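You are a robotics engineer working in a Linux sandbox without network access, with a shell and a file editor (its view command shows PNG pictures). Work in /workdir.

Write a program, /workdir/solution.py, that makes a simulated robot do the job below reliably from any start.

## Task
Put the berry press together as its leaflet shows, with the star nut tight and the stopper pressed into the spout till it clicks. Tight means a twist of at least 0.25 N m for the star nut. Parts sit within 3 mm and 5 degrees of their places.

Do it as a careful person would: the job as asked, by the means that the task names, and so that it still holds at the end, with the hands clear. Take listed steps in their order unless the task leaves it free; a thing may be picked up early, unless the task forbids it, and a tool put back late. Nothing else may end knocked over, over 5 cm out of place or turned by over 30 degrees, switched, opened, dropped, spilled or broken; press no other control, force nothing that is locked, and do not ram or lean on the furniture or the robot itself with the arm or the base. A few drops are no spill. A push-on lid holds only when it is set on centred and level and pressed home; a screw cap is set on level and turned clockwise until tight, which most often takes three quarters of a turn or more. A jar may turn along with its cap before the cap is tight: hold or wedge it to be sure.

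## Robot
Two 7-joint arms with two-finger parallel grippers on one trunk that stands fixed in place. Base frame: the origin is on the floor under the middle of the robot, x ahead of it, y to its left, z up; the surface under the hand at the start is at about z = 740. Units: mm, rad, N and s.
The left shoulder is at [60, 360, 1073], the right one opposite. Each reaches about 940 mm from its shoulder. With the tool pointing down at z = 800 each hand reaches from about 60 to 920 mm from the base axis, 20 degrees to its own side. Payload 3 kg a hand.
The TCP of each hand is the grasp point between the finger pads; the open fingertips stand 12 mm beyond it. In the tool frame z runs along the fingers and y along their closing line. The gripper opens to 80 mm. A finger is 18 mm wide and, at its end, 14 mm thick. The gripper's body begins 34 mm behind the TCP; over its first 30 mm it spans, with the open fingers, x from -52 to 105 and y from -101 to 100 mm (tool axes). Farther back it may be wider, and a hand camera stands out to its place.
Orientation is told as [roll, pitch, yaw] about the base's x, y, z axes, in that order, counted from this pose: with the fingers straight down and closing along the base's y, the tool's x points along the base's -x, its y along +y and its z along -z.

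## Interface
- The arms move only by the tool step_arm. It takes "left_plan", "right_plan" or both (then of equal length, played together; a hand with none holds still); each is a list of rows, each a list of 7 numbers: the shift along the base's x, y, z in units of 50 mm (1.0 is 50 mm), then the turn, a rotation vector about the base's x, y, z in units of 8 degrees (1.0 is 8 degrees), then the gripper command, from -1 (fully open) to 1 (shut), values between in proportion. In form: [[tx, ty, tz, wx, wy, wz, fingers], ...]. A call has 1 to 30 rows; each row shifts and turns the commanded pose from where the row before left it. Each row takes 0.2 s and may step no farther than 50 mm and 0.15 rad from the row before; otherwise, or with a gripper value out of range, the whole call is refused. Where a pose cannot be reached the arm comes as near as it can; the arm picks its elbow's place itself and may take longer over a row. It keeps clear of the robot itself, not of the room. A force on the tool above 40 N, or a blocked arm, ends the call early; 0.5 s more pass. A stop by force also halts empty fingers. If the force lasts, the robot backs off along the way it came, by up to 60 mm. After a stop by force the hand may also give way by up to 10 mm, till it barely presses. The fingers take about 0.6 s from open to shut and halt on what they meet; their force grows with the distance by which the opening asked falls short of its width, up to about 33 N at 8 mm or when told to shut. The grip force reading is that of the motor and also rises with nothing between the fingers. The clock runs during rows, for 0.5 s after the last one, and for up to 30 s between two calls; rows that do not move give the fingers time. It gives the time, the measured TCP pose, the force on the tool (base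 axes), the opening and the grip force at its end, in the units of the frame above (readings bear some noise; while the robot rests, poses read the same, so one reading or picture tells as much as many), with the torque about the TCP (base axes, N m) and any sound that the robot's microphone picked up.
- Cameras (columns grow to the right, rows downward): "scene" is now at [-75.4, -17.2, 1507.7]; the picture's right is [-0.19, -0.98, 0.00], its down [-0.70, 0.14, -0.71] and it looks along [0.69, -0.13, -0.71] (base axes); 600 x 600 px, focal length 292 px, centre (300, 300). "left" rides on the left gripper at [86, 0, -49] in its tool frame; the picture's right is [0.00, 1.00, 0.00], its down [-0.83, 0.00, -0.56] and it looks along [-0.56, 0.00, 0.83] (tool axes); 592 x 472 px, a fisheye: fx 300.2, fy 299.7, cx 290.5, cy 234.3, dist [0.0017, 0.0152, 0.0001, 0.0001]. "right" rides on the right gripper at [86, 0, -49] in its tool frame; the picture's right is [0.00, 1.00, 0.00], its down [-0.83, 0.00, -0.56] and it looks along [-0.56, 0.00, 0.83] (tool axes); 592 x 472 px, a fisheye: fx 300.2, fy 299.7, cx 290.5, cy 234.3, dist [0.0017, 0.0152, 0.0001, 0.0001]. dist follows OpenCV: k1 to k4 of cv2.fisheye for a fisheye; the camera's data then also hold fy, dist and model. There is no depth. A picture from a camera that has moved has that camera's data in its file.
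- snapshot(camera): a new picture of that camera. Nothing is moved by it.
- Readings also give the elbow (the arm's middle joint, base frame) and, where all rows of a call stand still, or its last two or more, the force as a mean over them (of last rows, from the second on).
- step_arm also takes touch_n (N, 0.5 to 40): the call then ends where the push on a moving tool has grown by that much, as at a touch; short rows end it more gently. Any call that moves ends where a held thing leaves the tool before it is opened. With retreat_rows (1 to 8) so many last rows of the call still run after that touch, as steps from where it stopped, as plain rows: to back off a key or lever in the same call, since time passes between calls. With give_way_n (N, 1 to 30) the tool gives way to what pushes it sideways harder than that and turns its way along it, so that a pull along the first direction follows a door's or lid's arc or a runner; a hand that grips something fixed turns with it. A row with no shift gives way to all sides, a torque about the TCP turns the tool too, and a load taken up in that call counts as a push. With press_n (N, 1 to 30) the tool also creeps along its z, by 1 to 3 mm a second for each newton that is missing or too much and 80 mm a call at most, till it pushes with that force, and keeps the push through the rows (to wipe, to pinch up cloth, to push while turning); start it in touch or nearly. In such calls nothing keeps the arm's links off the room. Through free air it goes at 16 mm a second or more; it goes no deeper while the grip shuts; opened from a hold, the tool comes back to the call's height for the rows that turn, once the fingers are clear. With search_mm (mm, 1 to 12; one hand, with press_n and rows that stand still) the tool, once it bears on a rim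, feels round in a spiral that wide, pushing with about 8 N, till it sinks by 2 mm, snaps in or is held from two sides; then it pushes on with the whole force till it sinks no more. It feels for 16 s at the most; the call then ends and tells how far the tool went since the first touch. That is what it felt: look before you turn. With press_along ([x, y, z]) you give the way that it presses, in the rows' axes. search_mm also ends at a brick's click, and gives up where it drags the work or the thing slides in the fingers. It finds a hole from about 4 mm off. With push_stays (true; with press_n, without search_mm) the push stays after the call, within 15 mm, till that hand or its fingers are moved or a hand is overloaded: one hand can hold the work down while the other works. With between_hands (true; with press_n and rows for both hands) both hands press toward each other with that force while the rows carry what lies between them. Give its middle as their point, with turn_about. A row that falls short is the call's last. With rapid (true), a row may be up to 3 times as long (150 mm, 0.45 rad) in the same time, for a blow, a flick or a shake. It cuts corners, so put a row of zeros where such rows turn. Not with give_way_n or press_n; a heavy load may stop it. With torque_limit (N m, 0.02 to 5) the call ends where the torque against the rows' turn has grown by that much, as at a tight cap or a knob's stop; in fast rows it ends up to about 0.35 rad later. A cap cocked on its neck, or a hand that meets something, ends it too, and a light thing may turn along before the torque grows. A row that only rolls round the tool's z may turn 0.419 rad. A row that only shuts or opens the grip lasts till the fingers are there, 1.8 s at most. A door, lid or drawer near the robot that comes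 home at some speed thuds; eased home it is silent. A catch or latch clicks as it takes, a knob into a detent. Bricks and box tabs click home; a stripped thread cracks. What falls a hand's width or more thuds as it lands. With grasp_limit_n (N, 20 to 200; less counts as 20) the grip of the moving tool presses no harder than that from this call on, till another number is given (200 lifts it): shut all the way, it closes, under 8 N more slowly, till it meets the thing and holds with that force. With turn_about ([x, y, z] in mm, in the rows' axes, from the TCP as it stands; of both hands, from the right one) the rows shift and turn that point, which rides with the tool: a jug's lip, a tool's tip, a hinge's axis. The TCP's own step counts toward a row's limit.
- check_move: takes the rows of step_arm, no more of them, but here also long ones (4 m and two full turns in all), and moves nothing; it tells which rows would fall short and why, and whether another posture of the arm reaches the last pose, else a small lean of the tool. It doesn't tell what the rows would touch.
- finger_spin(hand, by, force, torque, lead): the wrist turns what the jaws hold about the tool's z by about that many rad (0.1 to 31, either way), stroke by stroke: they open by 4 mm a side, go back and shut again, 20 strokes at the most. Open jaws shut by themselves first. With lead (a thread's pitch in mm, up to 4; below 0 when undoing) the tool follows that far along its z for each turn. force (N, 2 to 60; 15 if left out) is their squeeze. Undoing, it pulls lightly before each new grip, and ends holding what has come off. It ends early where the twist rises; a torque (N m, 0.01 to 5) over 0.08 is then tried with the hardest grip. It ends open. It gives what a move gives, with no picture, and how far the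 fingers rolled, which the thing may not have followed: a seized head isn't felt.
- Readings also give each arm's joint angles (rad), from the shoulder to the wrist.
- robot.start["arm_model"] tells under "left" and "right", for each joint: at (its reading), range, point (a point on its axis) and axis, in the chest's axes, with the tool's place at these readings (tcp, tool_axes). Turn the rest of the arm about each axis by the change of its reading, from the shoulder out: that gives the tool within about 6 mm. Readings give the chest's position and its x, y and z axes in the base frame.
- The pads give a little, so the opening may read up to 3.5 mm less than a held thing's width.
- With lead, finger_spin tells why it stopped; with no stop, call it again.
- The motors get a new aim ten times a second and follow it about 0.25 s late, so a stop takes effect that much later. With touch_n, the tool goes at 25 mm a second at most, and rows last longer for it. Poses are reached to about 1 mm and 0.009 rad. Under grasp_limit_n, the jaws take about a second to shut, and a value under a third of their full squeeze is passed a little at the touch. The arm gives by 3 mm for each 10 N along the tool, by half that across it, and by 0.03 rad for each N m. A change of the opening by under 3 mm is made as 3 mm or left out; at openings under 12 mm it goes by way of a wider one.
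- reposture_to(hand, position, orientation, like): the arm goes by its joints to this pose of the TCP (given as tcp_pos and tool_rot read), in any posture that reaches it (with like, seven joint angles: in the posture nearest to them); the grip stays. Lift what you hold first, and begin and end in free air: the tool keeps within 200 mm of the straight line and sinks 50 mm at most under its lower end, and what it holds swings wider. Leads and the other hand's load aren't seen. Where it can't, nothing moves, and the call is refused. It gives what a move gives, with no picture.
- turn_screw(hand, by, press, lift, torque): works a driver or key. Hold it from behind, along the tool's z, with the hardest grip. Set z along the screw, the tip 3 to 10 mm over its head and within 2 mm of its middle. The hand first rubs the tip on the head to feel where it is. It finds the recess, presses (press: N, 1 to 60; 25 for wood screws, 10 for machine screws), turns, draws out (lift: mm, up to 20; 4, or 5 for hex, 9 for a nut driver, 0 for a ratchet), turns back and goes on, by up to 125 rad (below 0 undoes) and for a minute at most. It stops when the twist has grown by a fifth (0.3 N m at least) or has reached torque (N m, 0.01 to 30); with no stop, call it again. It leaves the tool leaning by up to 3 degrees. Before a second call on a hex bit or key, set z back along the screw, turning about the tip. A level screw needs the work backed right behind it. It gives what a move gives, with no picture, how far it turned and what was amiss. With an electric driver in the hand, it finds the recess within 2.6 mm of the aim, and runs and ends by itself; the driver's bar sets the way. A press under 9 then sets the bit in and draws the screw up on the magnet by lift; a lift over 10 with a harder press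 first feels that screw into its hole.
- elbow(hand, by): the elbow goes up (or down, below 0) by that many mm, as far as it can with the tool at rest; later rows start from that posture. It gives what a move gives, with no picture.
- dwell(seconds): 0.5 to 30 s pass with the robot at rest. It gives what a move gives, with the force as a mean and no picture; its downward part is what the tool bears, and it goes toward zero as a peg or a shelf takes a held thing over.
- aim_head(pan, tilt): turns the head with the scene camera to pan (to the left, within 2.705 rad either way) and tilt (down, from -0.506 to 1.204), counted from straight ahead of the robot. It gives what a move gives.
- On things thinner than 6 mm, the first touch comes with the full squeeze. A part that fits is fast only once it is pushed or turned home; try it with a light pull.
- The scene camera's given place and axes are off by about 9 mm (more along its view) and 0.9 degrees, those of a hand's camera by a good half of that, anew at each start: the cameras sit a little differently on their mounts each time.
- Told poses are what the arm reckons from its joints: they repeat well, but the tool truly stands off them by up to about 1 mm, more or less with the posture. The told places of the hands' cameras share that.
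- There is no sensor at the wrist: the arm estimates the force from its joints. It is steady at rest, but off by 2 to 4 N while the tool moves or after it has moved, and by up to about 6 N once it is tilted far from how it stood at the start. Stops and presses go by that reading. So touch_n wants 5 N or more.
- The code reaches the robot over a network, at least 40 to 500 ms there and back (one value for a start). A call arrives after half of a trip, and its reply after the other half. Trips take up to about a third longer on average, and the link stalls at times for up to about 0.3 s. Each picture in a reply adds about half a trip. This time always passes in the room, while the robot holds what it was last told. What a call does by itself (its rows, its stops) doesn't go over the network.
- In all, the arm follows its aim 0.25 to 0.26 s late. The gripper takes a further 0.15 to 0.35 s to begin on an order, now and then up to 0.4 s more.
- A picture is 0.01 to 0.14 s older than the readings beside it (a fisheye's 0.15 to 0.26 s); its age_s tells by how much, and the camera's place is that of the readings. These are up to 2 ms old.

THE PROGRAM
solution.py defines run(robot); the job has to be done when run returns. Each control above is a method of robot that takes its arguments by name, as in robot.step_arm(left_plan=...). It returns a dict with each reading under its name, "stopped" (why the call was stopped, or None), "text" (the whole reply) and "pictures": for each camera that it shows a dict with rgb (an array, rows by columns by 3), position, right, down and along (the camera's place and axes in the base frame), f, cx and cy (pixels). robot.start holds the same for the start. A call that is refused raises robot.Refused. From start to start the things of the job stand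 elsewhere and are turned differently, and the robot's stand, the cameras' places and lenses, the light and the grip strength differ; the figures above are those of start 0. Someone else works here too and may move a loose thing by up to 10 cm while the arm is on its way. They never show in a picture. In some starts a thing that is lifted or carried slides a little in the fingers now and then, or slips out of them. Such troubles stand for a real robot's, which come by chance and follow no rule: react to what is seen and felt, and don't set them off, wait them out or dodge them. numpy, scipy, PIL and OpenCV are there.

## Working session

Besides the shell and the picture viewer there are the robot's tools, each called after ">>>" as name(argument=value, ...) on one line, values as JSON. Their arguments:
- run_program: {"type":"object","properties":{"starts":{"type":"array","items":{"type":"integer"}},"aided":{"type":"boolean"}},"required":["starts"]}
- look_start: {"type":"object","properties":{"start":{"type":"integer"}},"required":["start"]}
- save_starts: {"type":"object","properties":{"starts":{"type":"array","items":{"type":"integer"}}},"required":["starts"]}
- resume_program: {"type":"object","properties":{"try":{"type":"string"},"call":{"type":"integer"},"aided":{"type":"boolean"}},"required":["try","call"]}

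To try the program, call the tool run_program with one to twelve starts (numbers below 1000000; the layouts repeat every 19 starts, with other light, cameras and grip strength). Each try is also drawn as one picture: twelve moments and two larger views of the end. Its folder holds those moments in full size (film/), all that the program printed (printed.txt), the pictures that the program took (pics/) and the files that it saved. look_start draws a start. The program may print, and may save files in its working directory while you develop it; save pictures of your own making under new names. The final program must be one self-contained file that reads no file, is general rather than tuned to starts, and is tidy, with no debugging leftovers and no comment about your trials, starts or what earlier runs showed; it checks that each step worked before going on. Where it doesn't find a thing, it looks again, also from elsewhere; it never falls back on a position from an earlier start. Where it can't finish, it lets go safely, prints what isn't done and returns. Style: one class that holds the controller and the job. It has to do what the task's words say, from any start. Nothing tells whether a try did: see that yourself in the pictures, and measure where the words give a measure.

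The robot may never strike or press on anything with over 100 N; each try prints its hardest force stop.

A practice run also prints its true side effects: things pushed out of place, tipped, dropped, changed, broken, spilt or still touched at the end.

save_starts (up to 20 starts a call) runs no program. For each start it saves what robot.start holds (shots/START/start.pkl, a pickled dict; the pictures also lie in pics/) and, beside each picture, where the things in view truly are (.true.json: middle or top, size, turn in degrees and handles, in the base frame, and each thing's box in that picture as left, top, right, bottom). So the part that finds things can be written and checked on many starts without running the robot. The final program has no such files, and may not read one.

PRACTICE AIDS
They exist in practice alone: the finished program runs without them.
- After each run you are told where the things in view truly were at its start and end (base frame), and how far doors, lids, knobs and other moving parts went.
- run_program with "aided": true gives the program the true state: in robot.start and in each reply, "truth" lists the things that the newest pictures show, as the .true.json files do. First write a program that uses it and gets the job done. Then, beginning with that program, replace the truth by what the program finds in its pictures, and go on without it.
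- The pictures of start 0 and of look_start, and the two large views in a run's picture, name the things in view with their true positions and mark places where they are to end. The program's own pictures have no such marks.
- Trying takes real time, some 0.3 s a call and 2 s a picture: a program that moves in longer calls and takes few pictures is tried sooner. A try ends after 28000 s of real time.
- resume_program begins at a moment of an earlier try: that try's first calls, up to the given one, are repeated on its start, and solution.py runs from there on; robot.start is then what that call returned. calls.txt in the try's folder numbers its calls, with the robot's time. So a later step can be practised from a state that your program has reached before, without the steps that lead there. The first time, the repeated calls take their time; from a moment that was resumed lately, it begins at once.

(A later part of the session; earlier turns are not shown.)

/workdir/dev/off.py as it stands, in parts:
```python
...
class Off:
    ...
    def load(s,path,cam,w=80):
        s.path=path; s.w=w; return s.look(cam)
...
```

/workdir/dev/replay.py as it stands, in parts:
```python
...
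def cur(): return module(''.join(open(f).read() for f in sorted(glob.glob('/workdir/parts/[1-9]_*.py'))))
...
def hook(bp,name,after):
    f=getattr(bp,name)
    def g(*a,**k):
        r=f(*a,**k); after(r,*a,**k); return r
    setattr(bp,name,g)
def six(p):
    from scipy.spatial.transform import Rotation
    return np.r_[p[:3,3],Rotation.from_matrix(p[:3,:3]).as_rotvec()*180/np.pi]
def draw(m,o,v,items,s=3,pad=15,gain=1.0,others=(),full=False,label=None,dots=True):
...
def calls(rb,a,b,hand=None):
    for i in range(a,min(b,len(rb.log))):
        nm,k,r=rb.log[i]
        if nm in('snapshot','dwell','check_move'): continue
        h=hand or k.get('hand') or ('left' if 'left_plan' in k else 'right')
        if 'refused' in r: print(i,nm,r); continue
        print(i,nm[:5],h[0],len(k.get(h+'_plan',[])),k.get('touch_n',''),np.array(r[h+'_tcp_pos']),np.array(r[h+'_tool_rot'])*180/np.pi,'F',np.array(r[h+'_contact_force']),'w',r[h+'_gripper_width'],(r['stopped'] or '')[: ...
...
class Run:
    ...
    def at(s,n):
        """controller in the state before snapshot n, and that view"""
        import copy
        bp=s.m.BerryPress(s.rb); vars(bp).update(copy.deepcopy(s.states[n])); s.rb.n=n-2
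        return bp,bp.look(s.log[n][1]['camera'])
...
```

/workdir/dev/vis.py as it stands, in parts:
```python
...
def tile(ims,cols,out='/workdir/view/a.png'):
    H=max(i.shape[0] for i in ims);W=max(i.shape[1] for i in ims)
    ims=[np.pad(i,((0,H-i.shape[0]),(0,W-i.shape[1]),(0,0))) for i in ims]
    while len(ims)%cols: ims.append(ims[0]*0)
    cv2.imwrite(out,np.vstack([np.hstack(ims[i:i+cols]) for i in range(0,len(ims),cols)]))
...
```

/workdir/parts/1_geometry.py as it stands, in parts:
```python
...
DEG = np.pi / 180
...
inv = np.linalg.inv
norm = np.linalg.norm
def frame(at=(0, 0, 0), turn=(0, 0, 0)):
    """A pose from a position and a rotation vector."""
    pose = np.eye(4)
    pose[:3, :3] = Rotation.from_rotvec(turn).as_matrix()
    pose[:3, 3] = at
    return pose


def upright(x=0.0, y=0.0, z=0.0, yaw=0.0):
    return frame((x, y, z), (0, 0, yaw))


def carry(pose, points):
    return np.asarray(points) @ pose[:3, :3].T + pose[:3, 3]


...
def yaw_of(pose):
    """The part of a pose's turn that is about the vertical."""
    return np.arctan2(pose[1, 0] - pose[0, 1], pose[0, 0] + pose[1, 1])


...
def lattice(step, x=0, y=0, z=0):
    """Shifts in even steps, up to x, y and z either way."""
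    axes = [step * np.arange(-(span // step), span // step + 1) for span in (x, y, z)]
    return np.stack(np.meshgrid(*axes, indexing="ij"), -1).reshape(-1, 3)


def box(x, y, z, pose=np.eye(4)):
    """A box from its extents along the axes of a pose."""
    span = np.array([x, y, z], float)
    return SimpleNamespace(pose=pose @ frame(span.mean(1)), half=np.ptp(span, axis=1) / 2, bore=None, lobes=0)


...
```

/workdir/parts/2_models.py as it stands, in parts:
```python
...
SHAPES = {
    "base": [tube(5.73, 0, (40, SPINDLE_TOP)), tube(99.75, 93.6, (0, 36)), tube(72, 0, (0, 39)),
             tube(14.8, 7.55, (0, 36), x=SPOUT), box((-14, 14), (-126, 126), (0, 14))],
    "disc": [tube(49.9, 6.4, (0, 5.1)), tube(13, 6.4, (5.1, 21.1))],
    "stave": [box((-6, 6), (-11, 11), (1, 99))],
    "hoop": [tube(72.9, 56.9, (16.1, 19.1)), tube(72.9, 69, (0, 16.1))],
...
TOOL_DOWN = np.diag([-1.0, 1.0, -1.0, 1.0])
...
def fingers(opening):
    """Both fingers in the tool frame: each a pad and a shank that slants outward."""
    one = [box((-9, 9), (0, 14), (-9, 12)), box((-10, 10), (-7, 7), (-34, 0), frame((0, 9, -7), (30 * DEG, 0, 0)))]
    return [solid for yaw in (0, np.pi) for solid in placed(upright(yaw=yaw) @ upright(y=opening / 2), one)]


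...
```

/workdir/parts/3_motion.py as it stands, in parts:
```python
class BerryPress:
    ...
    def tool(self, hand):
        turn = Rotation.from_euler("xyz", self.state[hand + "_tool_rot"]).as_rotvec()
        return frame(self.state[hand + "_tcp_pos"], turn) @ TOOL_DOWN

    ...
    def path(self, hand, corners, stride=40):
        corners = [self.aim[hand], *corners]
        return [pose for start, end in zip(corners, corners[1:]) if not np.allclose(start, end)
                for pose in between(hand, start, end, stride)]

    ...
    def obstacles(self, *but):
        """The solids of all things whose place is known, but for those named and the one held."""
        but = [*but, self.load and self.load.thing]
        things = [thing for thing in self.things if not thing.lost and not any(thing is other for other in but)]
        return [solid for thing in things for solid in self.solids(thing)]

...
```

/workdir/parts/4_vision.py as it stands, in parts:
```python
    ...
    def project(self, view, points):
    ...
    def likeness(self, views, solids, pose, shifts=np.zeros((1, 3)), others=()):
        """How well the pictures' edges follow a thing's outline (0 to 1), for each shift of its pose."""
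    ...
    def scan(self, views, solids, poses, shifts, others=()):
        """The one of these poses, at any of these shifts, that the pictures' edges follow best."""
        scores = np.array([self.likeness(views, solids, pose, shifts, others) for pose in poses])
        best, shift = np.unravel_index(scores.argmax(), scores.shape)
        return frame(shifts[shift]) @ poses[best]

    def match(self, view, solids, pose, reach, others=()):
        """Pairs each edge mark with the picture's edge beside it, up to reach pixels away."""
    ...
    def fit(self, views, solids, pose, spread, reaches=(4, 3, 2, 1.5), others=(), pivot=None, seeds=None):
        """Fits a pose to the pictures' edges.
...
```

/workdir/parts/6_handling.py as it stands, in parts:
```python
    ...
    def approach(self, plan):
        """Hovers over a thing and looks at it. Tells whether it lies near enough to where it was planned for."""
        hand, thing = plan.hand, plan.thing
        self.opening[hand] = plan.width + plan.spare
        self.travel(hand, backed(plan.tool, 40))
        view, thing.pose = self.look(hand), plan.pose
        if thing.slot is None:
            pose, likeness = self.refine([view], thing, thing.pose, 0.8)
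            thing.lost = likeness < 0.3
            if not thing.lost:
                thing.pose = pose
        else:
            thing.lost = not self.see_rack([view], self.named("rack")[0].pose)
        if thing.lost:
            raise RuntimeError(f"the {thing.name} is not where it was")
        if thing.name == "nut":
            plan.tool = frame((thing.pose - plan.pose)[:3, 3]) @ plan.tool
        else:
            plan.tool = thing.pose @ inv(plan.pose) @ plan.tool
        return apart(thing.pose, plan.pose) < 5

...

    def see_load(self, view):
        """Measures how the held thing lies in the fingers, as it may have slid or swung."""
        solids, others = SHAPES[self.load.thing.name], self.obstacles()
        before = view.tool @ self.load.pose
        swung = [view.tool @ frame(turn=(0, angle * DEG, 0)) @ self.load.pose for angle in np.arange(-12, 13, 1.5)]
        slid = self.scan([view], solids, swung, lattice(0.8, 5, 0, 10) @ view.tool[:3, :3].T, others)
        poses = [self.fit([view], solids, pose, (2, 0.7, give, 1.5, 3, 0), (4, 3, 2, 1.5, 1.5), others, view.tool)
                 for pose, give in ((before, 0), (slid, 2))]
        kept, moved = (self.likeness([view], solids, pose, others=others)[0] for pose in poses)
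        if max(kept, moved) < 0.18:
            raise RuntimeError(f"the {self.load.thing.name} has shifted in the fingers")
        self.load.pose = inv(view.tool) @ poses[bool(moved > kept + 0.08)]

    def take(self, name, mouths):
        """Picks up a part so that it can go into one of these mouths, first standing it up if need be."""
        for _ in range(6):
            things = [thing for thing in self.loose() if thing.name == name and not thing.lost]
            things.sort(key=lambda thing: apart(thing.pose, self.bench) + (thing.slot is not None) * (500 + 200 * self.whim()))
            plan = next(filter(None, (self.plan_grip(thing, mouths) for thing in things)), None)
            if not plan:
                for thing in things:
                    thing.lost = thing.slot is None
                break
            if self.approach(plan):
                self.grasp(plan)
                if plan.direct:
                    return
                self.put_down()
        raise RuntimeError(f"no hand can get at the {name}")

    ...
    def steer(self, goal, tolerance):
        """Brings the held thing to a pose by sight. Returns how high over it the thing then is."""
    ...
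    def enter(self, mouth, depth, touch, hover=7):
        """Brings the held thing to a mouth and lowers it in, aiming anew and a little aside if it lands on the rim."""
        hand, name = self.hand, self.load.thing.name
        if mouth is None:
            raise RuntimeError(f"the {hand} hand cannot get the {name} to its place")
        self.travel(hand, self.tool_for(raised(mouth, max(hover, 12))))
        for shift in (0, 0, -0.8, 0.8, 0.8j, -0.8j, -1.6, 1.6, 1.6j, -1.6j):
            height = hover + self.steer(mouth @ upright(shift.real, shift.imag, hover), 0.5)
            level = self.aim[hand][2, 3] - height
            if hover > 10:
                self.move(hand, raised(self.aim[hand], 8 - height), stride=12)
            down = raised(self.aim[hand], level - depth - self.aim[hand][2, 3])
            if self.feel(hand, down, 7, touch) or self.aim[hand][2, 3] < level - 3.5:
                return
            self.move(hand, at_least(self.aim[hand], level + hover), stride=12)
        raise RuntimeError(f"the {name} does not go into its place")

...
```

View /workdir/view/a.png

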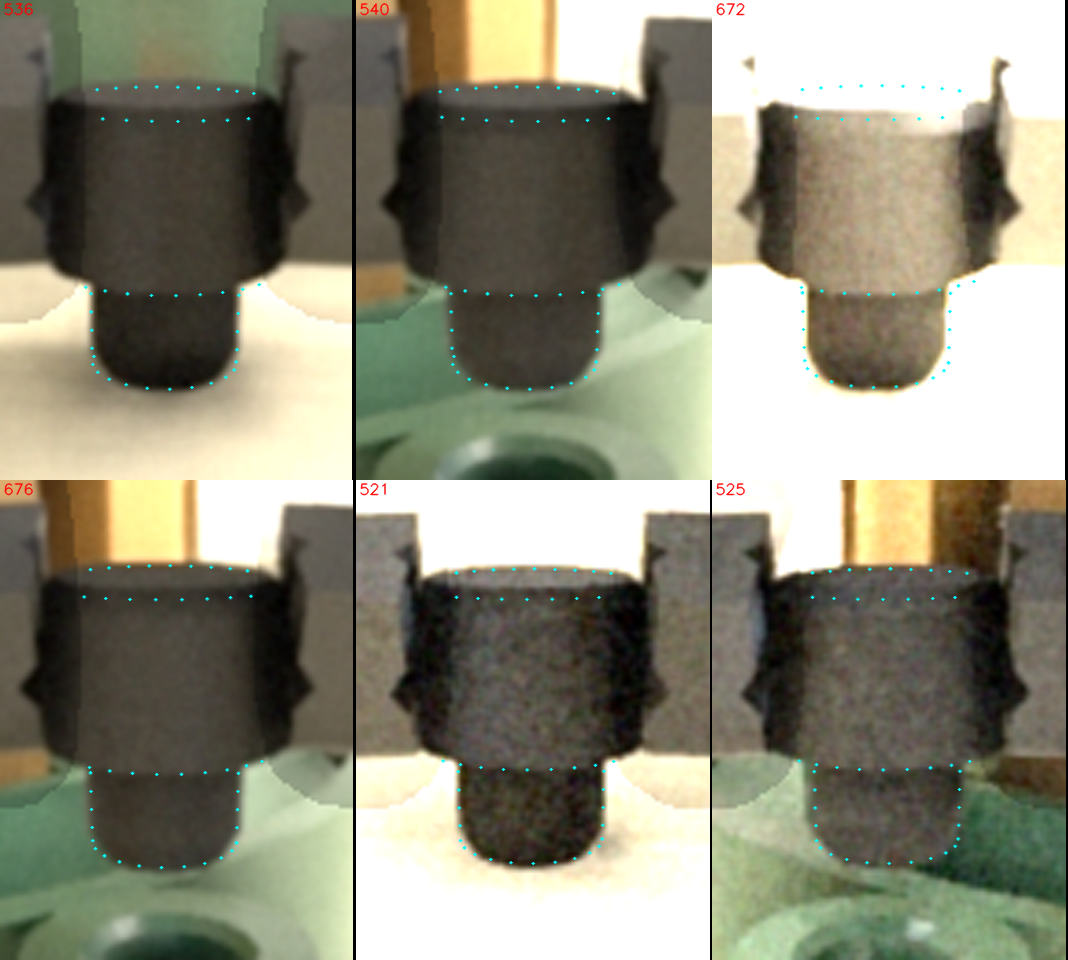

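```bash
cd /workdir; python3 - <<'EOF'
p='parts/6_handling.py'; s=open(p).read()
a=s.index('    def see_load(self, view):'); b=s.index('    def take(self')
s=s[:a]+'''    def see_load(self, view):
        """Measures how the held thing lies in the fingers.

        One picture hardly tells depth, so the simplest account that fits wins: the thing has stayed,
        or it has swung and slid down, or it has shifted anyhow.
        """
        solids, others = SHAPES[self.load.thing.name], self.obstacles()
        before, axes = view.tool @ self.load.pose, view.tool[:3, :3].T
        swung = [view.tool @ frame(turn=(0, angle * DEG, 0)) @ self.load.pose for angle in np.arange(-12, 13, 1.5)]
        slides = lattice(0.8, z=10)
        poses = [before] + [self.scan([view], solids, swung, shifts, others)
                            for shifts in (np.r_[slides, slides @ axes], lattice(0.8, 5, 0, 10) @ axes)]
        poses = [self.fit([view], solids, pose, (0.2, 0.7, 1, 1.5, 1, 0), (2.5, 2, 1.5, 1.5), others, view.tool) for pose in poses]
        scores = [self.likeness([view], solids, pose, others=others)[0] for pose in poses]
        if max(scores) < 0.18:
            raise RuntimeError(f"the {self.load.thing.name} has shifted in the fingers")
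        self.load.pose = inv(view.tool) @ poses[np.argmax(np.subtract(scores, (0, 0.06, 0.2)))]

'''+s[b:]
s=s.replace('''        for shift in (0, 0, -0.8, 0.8, 0.8j, -0.8j, -1.6, 1.6, 1.6j, -1.6j):
            height = hover + self.steer(mouth @ upright(shift.real, shift.imag, hover), 0.5)
''','''        heading = np.exp(1j * yaw_of(self.aim[hand] @ TOOL_DOWN))
        for shift in heading * np.array([0, 0, -1, 1, 0.9j, -0.9j, -2, 2, -3, 3]):
            height = hover + self.steer(frame((shift.real, shift.imag, hover)) @ mouth, 0.5)
''')
open(p,'w').write(s)
EOF
cd dev; cat > w6.py <<'EOF'
from replay import *
import sys
for run in sys.argv[1:]:
    R=Run(run); m=R.m; last=None
    for t in R.trace:
        if t[1]=='<see_load' and t[0] in R.states and R.states[t[0]]['load']:
            bp,v=R.at(t[0]); sc=[]
            if last is not None and last[0]==bp.load.thing.name and np.allclose(last[1],bp.load.pose): bp.load.pose=last[2]
            hook(bp,'likeness',lambda r,*a,**k: sc.append(round(float(r[0]),2)) if len(r)==1 else None)
            p0=bp.load.pose; t0=time.time(); bp.see_load(v); p=bp.load.pose; last=(bp.load.thing.name,t[3],p)
            d=(p-t[3])[:3,3]
            if m.norm(d)>0.5 or np.argmax(np.subtract(sc,(0,.06,.2))): print(t[0],bp.load.thing.name,sc,'new-old',d,'new-before',(p-p0)[:3,3],round(time.time()-t0,2))
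EOF
python3 w6.py 025_start0 025_start5
```

```text
299 stave [0.58, 0.58, 0.59] new-old [ 0.2   0.   -0.56] new-before [ 1.95 -0.55 -0.53] 0.41
302 stave [0.54, 0.54, 0.54] new-old [ 0.23  0.01 -0.53] new-before [0.06 0.07 0.03] 0.47
320 stave [0.5, 0.6, 0.6] new-old [-3.55 -0.57  6.63] new-before [-1.13 -0.57  6.69] 0.48
323 stave [0.57, 0.57, 0.57] new-old [-3.5  -0.48  6.56] new-before [ 0.07 -0.03 -0.07] 0.49
326 stave [0.57, 0.46, 0.61] new-old [-3.43 -0.18  6.54] new-before [ 0.07  0.13 -0.02] 0.49
329 stave [0.58, 0.58, 0.59] new-old [-3.43 -0.33  6.52] new-before [-0.09 -0.04 -0.02] 0.49
332 stave [0.56, 0.56, 0.55] new-old [-3.49 -0.59  6.48] new-before [ 0.1  -0.01 -0.04] 0.49
450 spacer [0.58, 0.58, 0.58] new-old [ 0.47  0.14 -0.32] new-before [ 0.15  0.04 -0.1 ] 0.6
469 spacer [0.79, 0.79, 0.79] new-old [ 1.05  0.47 -0.63] new-before [ 0.31  0.07 -0.61] 0.59
472 spacer [0.8, 0.8, 0.8] new-old [ 1.28  0.54 -0.77] new-before [ 0.29  0.03 -0.15] 0.59
540 stopper [0.34, 0.37, 0.43] new-old [-3.42 -0.05  2.1 ] new-before [-0.24  0.04 -0.45] 0.32
543 stopper [0.35, 0.33, 0.43] new-old [-2.93 -0.17  1.51] new-before [ 0.52 -0.16 -0.59] 0.32
547 stopper [0.35, 0.35, 0.41] new-old [-2.8  -0.18  1.4 ] new-before [ 0.21 -0.03 -0.14] 0.32
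550 stopper [0.35, 0.35, 0.4] new-old [-2.67 -0.15  1.34] new-before [ 0.07  0.04 -0.04] 0.32
554 stopper [0.35, 0.35, 0.41] new-old [-2.63 -0.2   1.31] new-before [ 0.07 -0.02 -0.05] 0.32
557 stopper [0.34, 0.34, 0.41] new-old [-2.61 -0.17  1.27] new-before [ 0.06  0.   -0.05] 0.32
560 stopper [0.35, 0.35, 0.42] new-old [-2.58 -0.19  1.3 ] new-before [-0.    0.    0.03] 0.32
563 stopper [0.35, 0.35, 0.42] new-old [-2.51 -0.2   1.27] new-before [ 0.01 -0.   -0.01] 0.31
566 stopper [0.36, 0.36, 0.42] new-old [-2.55 -0.22  1.28] new-before [ 0.02 -0.03 -0.02] 0.32
571 stopper [0.35, 0.35, 0.41] new-old [-2.54 -0.05  1.25] new-before [ 0.03  0.18 -0.03] 0.32
574 stopper [0.35, 0.35, 0.41] new-old [-2.54 -0.15  1.25] new-before [-0.   -0.1  -0.01] 0.32
578 stopper [0.35, 0.35, 0.42] new-old [-2.45 -0.17  1.19] new-before [ 0.03 -0.02 -0.06] 0.32
581 stopper [0.35, 0.35, 0.42] new-old [-2.4  -0.2   1.18] new-before [-0.01  0.01  0.01] 0.36
585 stopper [0.35, 0.35, 0.41] new-old [-2.4  -0.15  1.18] new-before [ 0.03  0.01 -0.02] 0.36
588 stopper [0.36, 0.36, 0.44] new-old [-2.47 -0.18  1.21] new-before [-0.02 -0.01  0.03] 0.36
591 stopper [0.36, 0.36, 0.42] new-old [-2.47 -0.17  1.22] new-before [-0.01  0.    0.02] 0.36
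595 stopper [0.35, 0.35, 0.41] new-old [-2.33 -0.15  1.14] new-before [ 0.1   0.06 -0.09] 0.36
598 stopper [0.35, 0.35, 0.42] new-old [-2.34 -0.22  1.16] new-before [-0.02 -0.09  0.02] 0.36
602 stopper [0.36, 0.36, 0.43] new-old [-2.32 -0.15  1.14] new-before [ 0.04  0.1  -0.02] 0.32
605 stopper [0.34, 0.34, 0.4] new-old [-2.32 -0.14  1.1 ] new-before [ 0.01 -0.05 -0.02] 0.32
609 stopper [0.35, 0.35, 0.42] new-old [-2.31 -0.18  1.12] new-before [ 0.02 -0.05 -0.01] 0.32
612 stopper [0.36, 0.36, 0.42] new-old [-2.29 -0.23  1.12] new-before [ 0.05  0.02 -0.02] 0.32
615 stopper [0.36, 0.36, 0.43] new-old [-2.23 -0.17  1.12] new-before [-0.01 -0.01  0.02] 0.32
618 stopper [0.37, 0.37, 0.43] new-old [-2.24 -0.06  1.13] new-before [0.01 0.12 0.01] 0.32
621 stopper [0.34, 0.34, 0.39] new-old [-2.36  0.08  1.13] new-before [ 0.03  0.14 -0.03] 0.32
626 stopper [0.35, 0.35, 0.41] new-old [-2.2  -0.16  1.06] new-before [ 0.07 -0.24 -0.08] 0.31
629 stopper [0.36, 0.35, 0.39] new-old [-2.17 -0.08  1.04] new-before [ 0.06  0.13 -0.02] 0.31
636 stopper [0.45, 0.45, 0.49] new-old [-1.98  0.03  0.99] new-before [ 0.1   0.17 -0.08] 0.31
676 stopper [0.34, 0.35, 0.42] new-old [ 0.65 -0.19 -0.49] new-before [-0.21 -0.13 -0.28] 0.32
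679 stopper [0.34, 0.35, 0.35] new-old [ 0.63 -0.08 -0.42] new-before [-0.1  -0.05  0.07] 0.32
682 stopper [0.33, 0.34, 0.34] new-old [ 0.55 -0.05 -0.37] new-before [-0.05 -0.02  0.06] 0.35
685 stopper [0.34, 0.32, 0.35] new-old [ 0.53 -0.02 -0.35] new-before [0.   0.01 0.01] 0.35
62 disc [0.73, 0.73, 0.73] new-old [ 0.3   0.03 -0.47] new-before [ 0.22 -0.06 -0.47] 0.78
65 disc [0.73, 0.73, 0.73] new-old [ 0.31  0.02 -0.5 ] new-before [ 0.03  0.01 -0.04] 0.69
68 disc [0.73, 0.73, 0.73] new-old [ 0.32  0.01 -0.48] new-before [0.   0.   0.02] 0.47
137 stave [0.6, 0.56, 0.63] new-old [ 0.2  -0.01 -0.58] new-before [ 1.72  0.18 -0.54] 0.25
140 stave [0.56, 0.57, 0.62] new-old [ 0.26  0.02 -0.63] new-before [ 0.07 -0.03 -0.05] 0.25
279 stave [0.48, 0.48, 0.54] new-old [ 0.25  0.02 -0.59] new-before [ 2.03 -0.19 -0.56] 0.29
282 stave [0.51, 0.51, 0.56] new-old [ 0.33  0.   -0.59] new-before [ 0.05  0.11 -0.  ] 0.42
345 stave [0.49, 0.54, 0.59] new-old [ 0.16 -0.02 -0.7 ] new-before [ 1.92  0.47 -0.67] 0.32
348 stave [0.5, 0.57, 0.59] new-old [-3.73  0.08  6.34] new-before [-3.8   0.03  7.05] 0.33
438 spacer [0.6, 0.6, 0.6] new-old [ 0.47 -0.01 -0.29] new-before [ 0.27  0.04 -0.29] 0.66
441 spacer [0.57, 0.57, 0.57] new-old [ 0.72 -0.08 -0.39] new-before [ 0.2  -0.03 -0.1 ] 0.63
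525 stopper [0.28, 0.28, 0.31] new-old [ 0.47 -0.09 -0.24] new-before [-0.38 -0.23 -0.07] 0.31
528 stopper [0.29, 0.27, 0.32] new-old [ 0.45 -0.04 -0.27] new-before [-0.07  0.58 -0.03] 0.32
```

```bash
cd /workdir/dev; cat > w7.py <<'EOF'
from replay import *
ims=[]
for run,n in (('025_start0',320),('025_start5',348),('025_start5',345)):
    R=Run(run); m=R.m
    calls(R.rb,n-3,n+16 if n==320 else n+5)
    old=[t[3] for t in R.trace if t[1]=='<see_load' and t[0]==n][0]
    bp,v=R.at(n); b=bp.load.pose; bp.see_load(v)
    for p,l in ((old,'old'),(bp.load.pose,'new')):
        ims.append(draw(m,bp,v,[(m.SHAPES['stave'],v.tool@p)],s=620,pad=30,gain=1.2,label=f'{n} {l}')); print(l,six(m.TOOL_DOWN@p))
tile(ims,6)
EOF
python3 w7.py | cut -c1-170
```

```text
318 step_ l 27  [614.6 -28.7 893.8] [  -0.11    0.11 -150.4 ] F [-0.6 -0.4 -3.2] w 21.1  
321 step_ l 2  [613.  -30.8 889. ] [   0.      0.11 -150.4 ] F [-0.6 -0.5 -1.5] w 21.1  
324 step_ l 2  [613.3 -29.5 887.9] [   0.      0.11 -150.4 ] F [-0.4 -1.3 -1.7] w 21.1  
327 step_ l 2  [612.2 -30.4 889.1] [   0.      0.11 -150.4 ] F [ 0.3 -0.8 -2.6] w 21.1  
330 step_ l 2  [613.4 -30.1 888.6] [   0.      0.11 -150.4 ] F [ 0.2 -1.3 -2.1] w 21.1  
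333 step_ l 2  [613.4 -30.1 888.7] [   0.      0.11 -150.4 ] F [ 0.2 -1.2 -2.2] w 21.1  
334 step_ l 10 9 [613.4 -30.1 874.9] [   0.      0.11 -150.4 ] F [ 1.2 -0.2  0.4] w 21.1  
335 step_ l 1  [613.3 -30.1 874.9] [   0.      0.11 -150.92] F [0.7 0.2 0.6] w 26.0  
old [   1.14   -0.25 -101.63   -0.27    1.62    0.63]
new [   4.69   -0.82 -108.26   -0.71   -0.88    0.63]
346 step_ l 3  [492.2  95.6 889.5] [  -0.52   -1.89 -120.61] F [0.2 1.1 1.4] w 21.1  
349 step_ l 10 9 [492.5  95.5 875.7] [  -0.52   -1.89 -120.49] F [0.9 1.  2.4] w 21.1  
350 step_ l 1  [492.5  95.5 875.6] [  -0.52   -1.89 -120.61] F [0.9 0.9 2.5] w 26.2  
old [   1.07    0.73 -102.81    0.51    2.01    0.41]
new [   1.05    0.71 -102.78    0.5     2.01    0.41]
343 step_ l 22  [491.5  93.5 894.8] [   0.      0.   -120.09] F [0.4 0.2 0.4] w 21.1  
346 step_ l 3  [492.2  95.6 889.5] [  -0.52   -1.89 -120.61] F [0.2 1.1 1.4] w 21.1  
349 step_ l 10 9 [492.5  95.5 875.7] [  -0.52   -1.89 -120.49] F [0.9 1.  2.4] w 21.1  
old [   1.16    0.8  -102.81    0.53    1.95    0.41]
new [   1.      0.78 -102.1     0.5     1.08    0.41]
```

View /workdir/view/a.png

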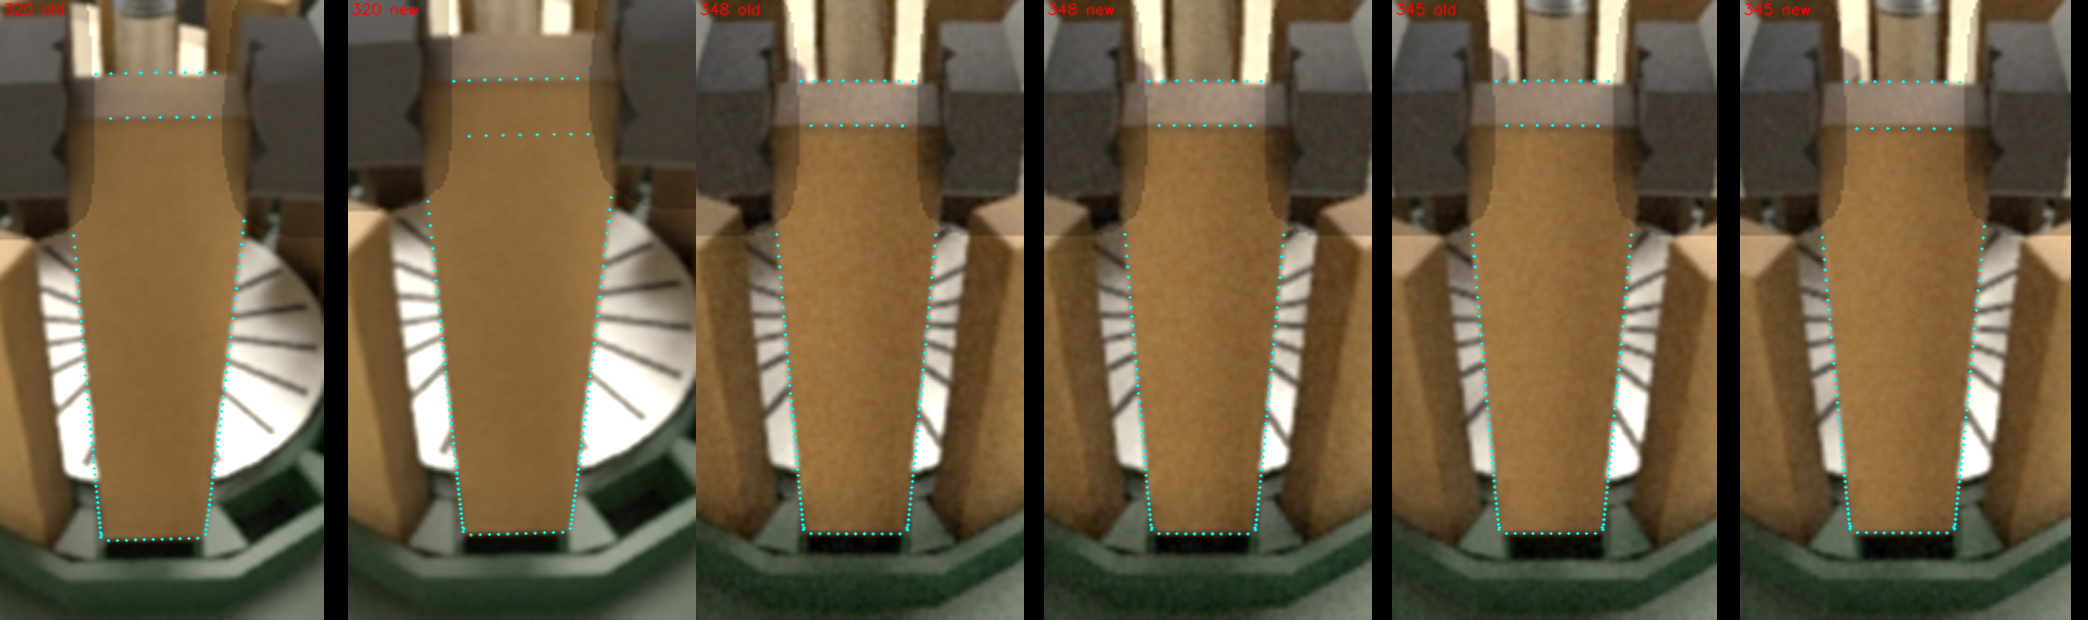

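```bash
cd /workdir/dev; cat > w8.py <<'EOF'
from replay import *
R=Run('019_start2'); ks=sorted(R.states); print(len(ks)); s=R.states[ks[40]]; print(s.keys()); print(s['load']); print(s['things'][3])
print([t for t in R.trace if t[1] in('<grasp','<see_load','<pick','<enter','>enter')][:8])
print(set(t[1] for t in R.trace))
EOF
python3 w8.py | cut -c1-400 | head -70; cat samples.py
```

```text
79
dict_keys(['sounds', 'aim', 'opening', 'mount', 'light', 'bench', 'base', 'things', 'load'])
None
namespace(name='rack', pose=array([[  0.98,  -0.21,   0.  , 550.6 ],
       [  0.21,   0.98,   0.  , 358.34],
       [  0.  ,   0.  ,   1.  , 740.  ],
       [  0.  ,   0.  ,   0.  ,   1.  ]]), seated=False, slot=None)
[(51, '<grasp', None, array([[-0.97, -0.26,  0.  ,  0.39],
       [-0.26,  0.97,  0.  ,  0.57],
       [-0.  ,  0.  , -1.  , 22.24],
       [ 0.  ,  0.  ,  0.  ,  1.  ]])), (52, '>enter', [None, 7, 8, 11]), (54, '<see_load', None, array([[-0.97, -0.26, -0.  ,  0.46],
       [-0.26,  0.97,  0.  ,  0.55],
       [ 0.  ,  0.  , -1.  , 22.24],
       [ 0.  ,  0.  ,  0.  ,  1.  ]])), (55, '<enter', None, array([[-0.97, -0.26, -0.  ,  0.46],
       [-0.26,  0.97,  0.  ,  0.55],
       [ 0.  ,  0.  , -1.  , 22.24],
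       [ 0.  ,  0.  ,  0.  ,  1.  ]])), (68, '<grasp', None, array([[ -1.  ,   0.02,  -0.  ,  -1.67],
       [  0.02,   1.  ,   0.  ,  -0.01],
       [  0.  ,   0.  ,  -1.  , 102.77],
       [  0.  ,   0.  ,   0.  ,   1.  ]])), (69, '>enter', [None, 7, 6.5, 9]), (71, '<see_load', None, array([[ -1.  ,   0.02,  -0.01,  -1.1 ],
       [  0.02,   1.  ,  -0.  ,   0.36],
       [  0.01,  -0.  ,  -1.  , 102.79],
       [  0.  ,   0.  ,   0.  ,   1.  ]])), (74, '<see_load', None, array([[ -1.  ,   0.02,  -0.01,  -1.1 ],
       [  0.02,   1.  ,  -0.  ,   0.41],
       [  0.01,  -0.  ,  -1.  , 102.79],
       [  0.  ,   0.  ,   0.  ,   1.  ]]))]
{'>steps', '>travel', '<find_furniture', '>find', '<assemble', '<find_parts', '<present', '<set_stave', '>table_views', '>find_furniture', '>turned', '<steer', '>steer', '>take', '<enter', '>find_parts', '>sits', '<park', '<confirm', '<steps', '>spot_base', '>onto_spindle', '<approach', '>release', '>assemble', '!confirm', '>see_base', '>confirm', '<whole_table', '>present', '>whole_table', '>take
from replay import *
RUNS=['021_start12','021_start13','021_start14','021_start15','022_start0']
def samples(m,runs=RUNS,only=None):
    k=-1
    for run in runs:
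        R=Run(run,m); S=[t for t in R.trace if t[1]=='sample']
        for t in S:
            k+=1
            if only is not None and k not in only: continue
            n,_,name,n0,pose,truth,idx=t
            ns=[x for x in sorted(R.states) if n0<x<=n]
            if not ns: continue
            got=[R.at(x) for x in ns]; bp=got[-1][0]
            yield k,run,name,bp,[v for _,v in got],bp.things[idx],truth
```

```bash
cd /workdir/dev; cat > loads.py <<'EOF'
from replay import *
import types,glob,os
def loads(m,runs=None,first=True,names=None):
    """yields run,n,bp,view,grasp pose,old estimate"""
    runs=runs or [os.path.basename(p) for p in sorted(glob.glob('/workdir/runs/019_*')+glob.glob('/workdir/runs/025_*'))]
    for run in runs:
        R=Run(run,m); g=None
        for t in R.trace:
            if t[1]=='<grasp': g=t[3]; seen=False
            if t[1]=='<see_load' and t[0] in R.states and R.states[t[0]]['load'] and g is not None and not (seen and first):
                seen=True
                if names and R.states[t[0]]['load'].thing.name not in names: continue
                bp,v=R.at(t[0])
                for th in bp.things:
                    if not hasattr(th,'lost'): th.lost=False; th.seat=None
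                bp.hand=v.camera; bp.load.pose=g
                yield run,t[0],bp,v,g,t[3]
EOF
cat > w9.py <<'EOF'
from loads import *
m=cur(); out=[]
for run,n,bp,v,g,old in loads(m,names=['stave']):
    # free fit of the width at the old estimate
    pose=v.tool@old; so=m.SHAPES['stave']
    pr=bp.match(v,so,pose,1.5,bp.obstacles()); uv=bp.project(v,m.carry(pose,pr.points)); P=pr.points
    def off(sel,d):
        if not sel.any(): return np.nan
        e=((pr.pixels-uv)*pr.across).sum(1)[sel]; s=((bp.project(v,m.carry(pose,P[sel]+d))-uv[sel])*pr.across[sel]).sum(1); w=pr.weight[sel]
        return np.median((e/s)[w>0.3]) if (w>0.3).sum()>2 else np.nan
    side=(abs(P[:,1])>10.9)
    w=[off(side&(P[:,1]>0)&(P[:,2]>a)&(P[:,2]<b),(0,1,0))+off(side&(P[:,1]<0)&(P[:,2]>a)&(P[:,2]<b),(0,-1,0)) for a,b in((2,30),(30,60),(60,90))]
    out.append([*w,*(old-g)[:3,3]])
    if abs(out[-1][-1])>1: print(run,n,np.array(out[-1]))
out=np.array(out); print(len(out),np.nanmedian(out,0),np.nanstd(out,0))
EOF
time python3 w9.py
```

```text
019_start10 93 [-0.14 -0.02  0.21 -0.5  -0.13  1.89]
019_start10 208 [ 0.33  0.09  0.37 -0.39 -0.95  1.66]
019_start10 326 [ 0.2   0.08  0.16 -0.4  -0.07  2.  ]
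019_start11 71 [ 0.23 -0.12  0.04 -0.32 -0.42  1.45]
019_start11 158 [-0.2  -0.32  0.    2.52  0.53  5.04]
019_start11 227 [-0.09 -0.02  0.32 -0.37  0.18  3.01]
019_start11 284 [0.14 0.02 0.06 0.18 0.09 3.54]
019_start11 304 [ 0.17  0.12  0.22 -0.56 -0.18  1.64]
019_start2 262 [-0.14 -0.09  0.03 -0.99 -0.29  1.6 ]
019_start3 71 [-0.2  -0.04  0.04 -0.57  0.19  3.97]
019_start3 261 [-0.08 -0.13  0.16 -0.16  0.53  3.21]
019_start4 71 [-0.09  0.01  0.21 -0.46  0.27  1.93]
019_start4 89 [-0.11  0.02  0.18 -0.34  0.45  1.86]
019_start4 171 [ 0.26  0.14  0.34 -0.41 -0.02  1.87]
019_start4 216 [-0.08  0.17  0.35 -0.19 -0.12  2.91]
019_start5 92 [-0.15  0.04  0.16 -1.06  0.47  2.04]
019_start5 161 [ 0.03  0.27  0.28 -0.98  0.19  2.63]
019_start5 179 [ 0.    0.16  0.27 -0.95  0.53  2.  ]
019_start5 197 [ 0.04  0.15  0.31 -0.84  0.4   1.91]
019_start5 274 [ 0.08 -0.01  0.16  0.15  0.24  1.48]
019_start6 92 [ 0.32 -0.11  0.05  0.01 -0.37  1.41]
019_start7 74 [ 0.08  0.03  0.18 -0.07 -0.35  1.89]
019_start7 140 [-0.   -0.05  0.28 -0.07 -0.46  1.94]
019_start7 161 [ 0.26 -0.01  0.15  0.17  0.06  3.26]
019_start7 257 [ 0.02  0.04  0.13 -0.73 -0.08  4.38]
019_start8 71 [ 0.16 -0.05  0.21 -0.49 -0.25  2.28]
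019_start9 84 [ 0.12 -0.01  0.14 -0.6   0.01  4.35]
019_start9 148 [ 0.09  0.09  0.11 -0.2  -0.19  3.77]
130 [-0.13 -0.21 -0.09  0.43 -0.08  0.02] [0.19 0.18 0.21 0.95 0.4  1.14]
real	0m11.502s
user	0m11.146s
sys	0m0.268s
```

```bash
cd /workdir/dev; cat > w10.py <<'EOF'
from loads import *
m=cur(); ims=[];ims2=[]
want={('019_start10',93),('019_start4',89),('019_start5',179),('019_start3',71),('019_start9',84),('019_start11',158),('019_start7',161),('019_start4',216)}
for run in sorted({w[0] for w in want}):
  R=Run(run,m)
  for _,n,bp,v,g,old in loads(m,[run],names=['stave']):
    if (run,n) not in want: continue
    k=[t[0] for t in R.trace if t[1]=='<grasp' and t[0]<n][-1]; k=max(x for x in R.states if x<=k)
    b0,v0=R.at(k)
    so=[m.box((-6,6),(-11,11),(85,99))]
    ims.append(draw(m,b0,v0,[(so,v0.tool@g)],s=3,pad=22,label=f'{run[4:]} {k}')); ims2.append(draw(m,bp,v,[(so,v.tool@g)],s=3,pad=22,label=f'{n} {(old-g)[2,3]:.1f}'))
tile(ims[:4]+ims2[:4]+ims[4:]+ims2[4:],4)
EOF
python3 w10.py
```

```text
(no output)
```

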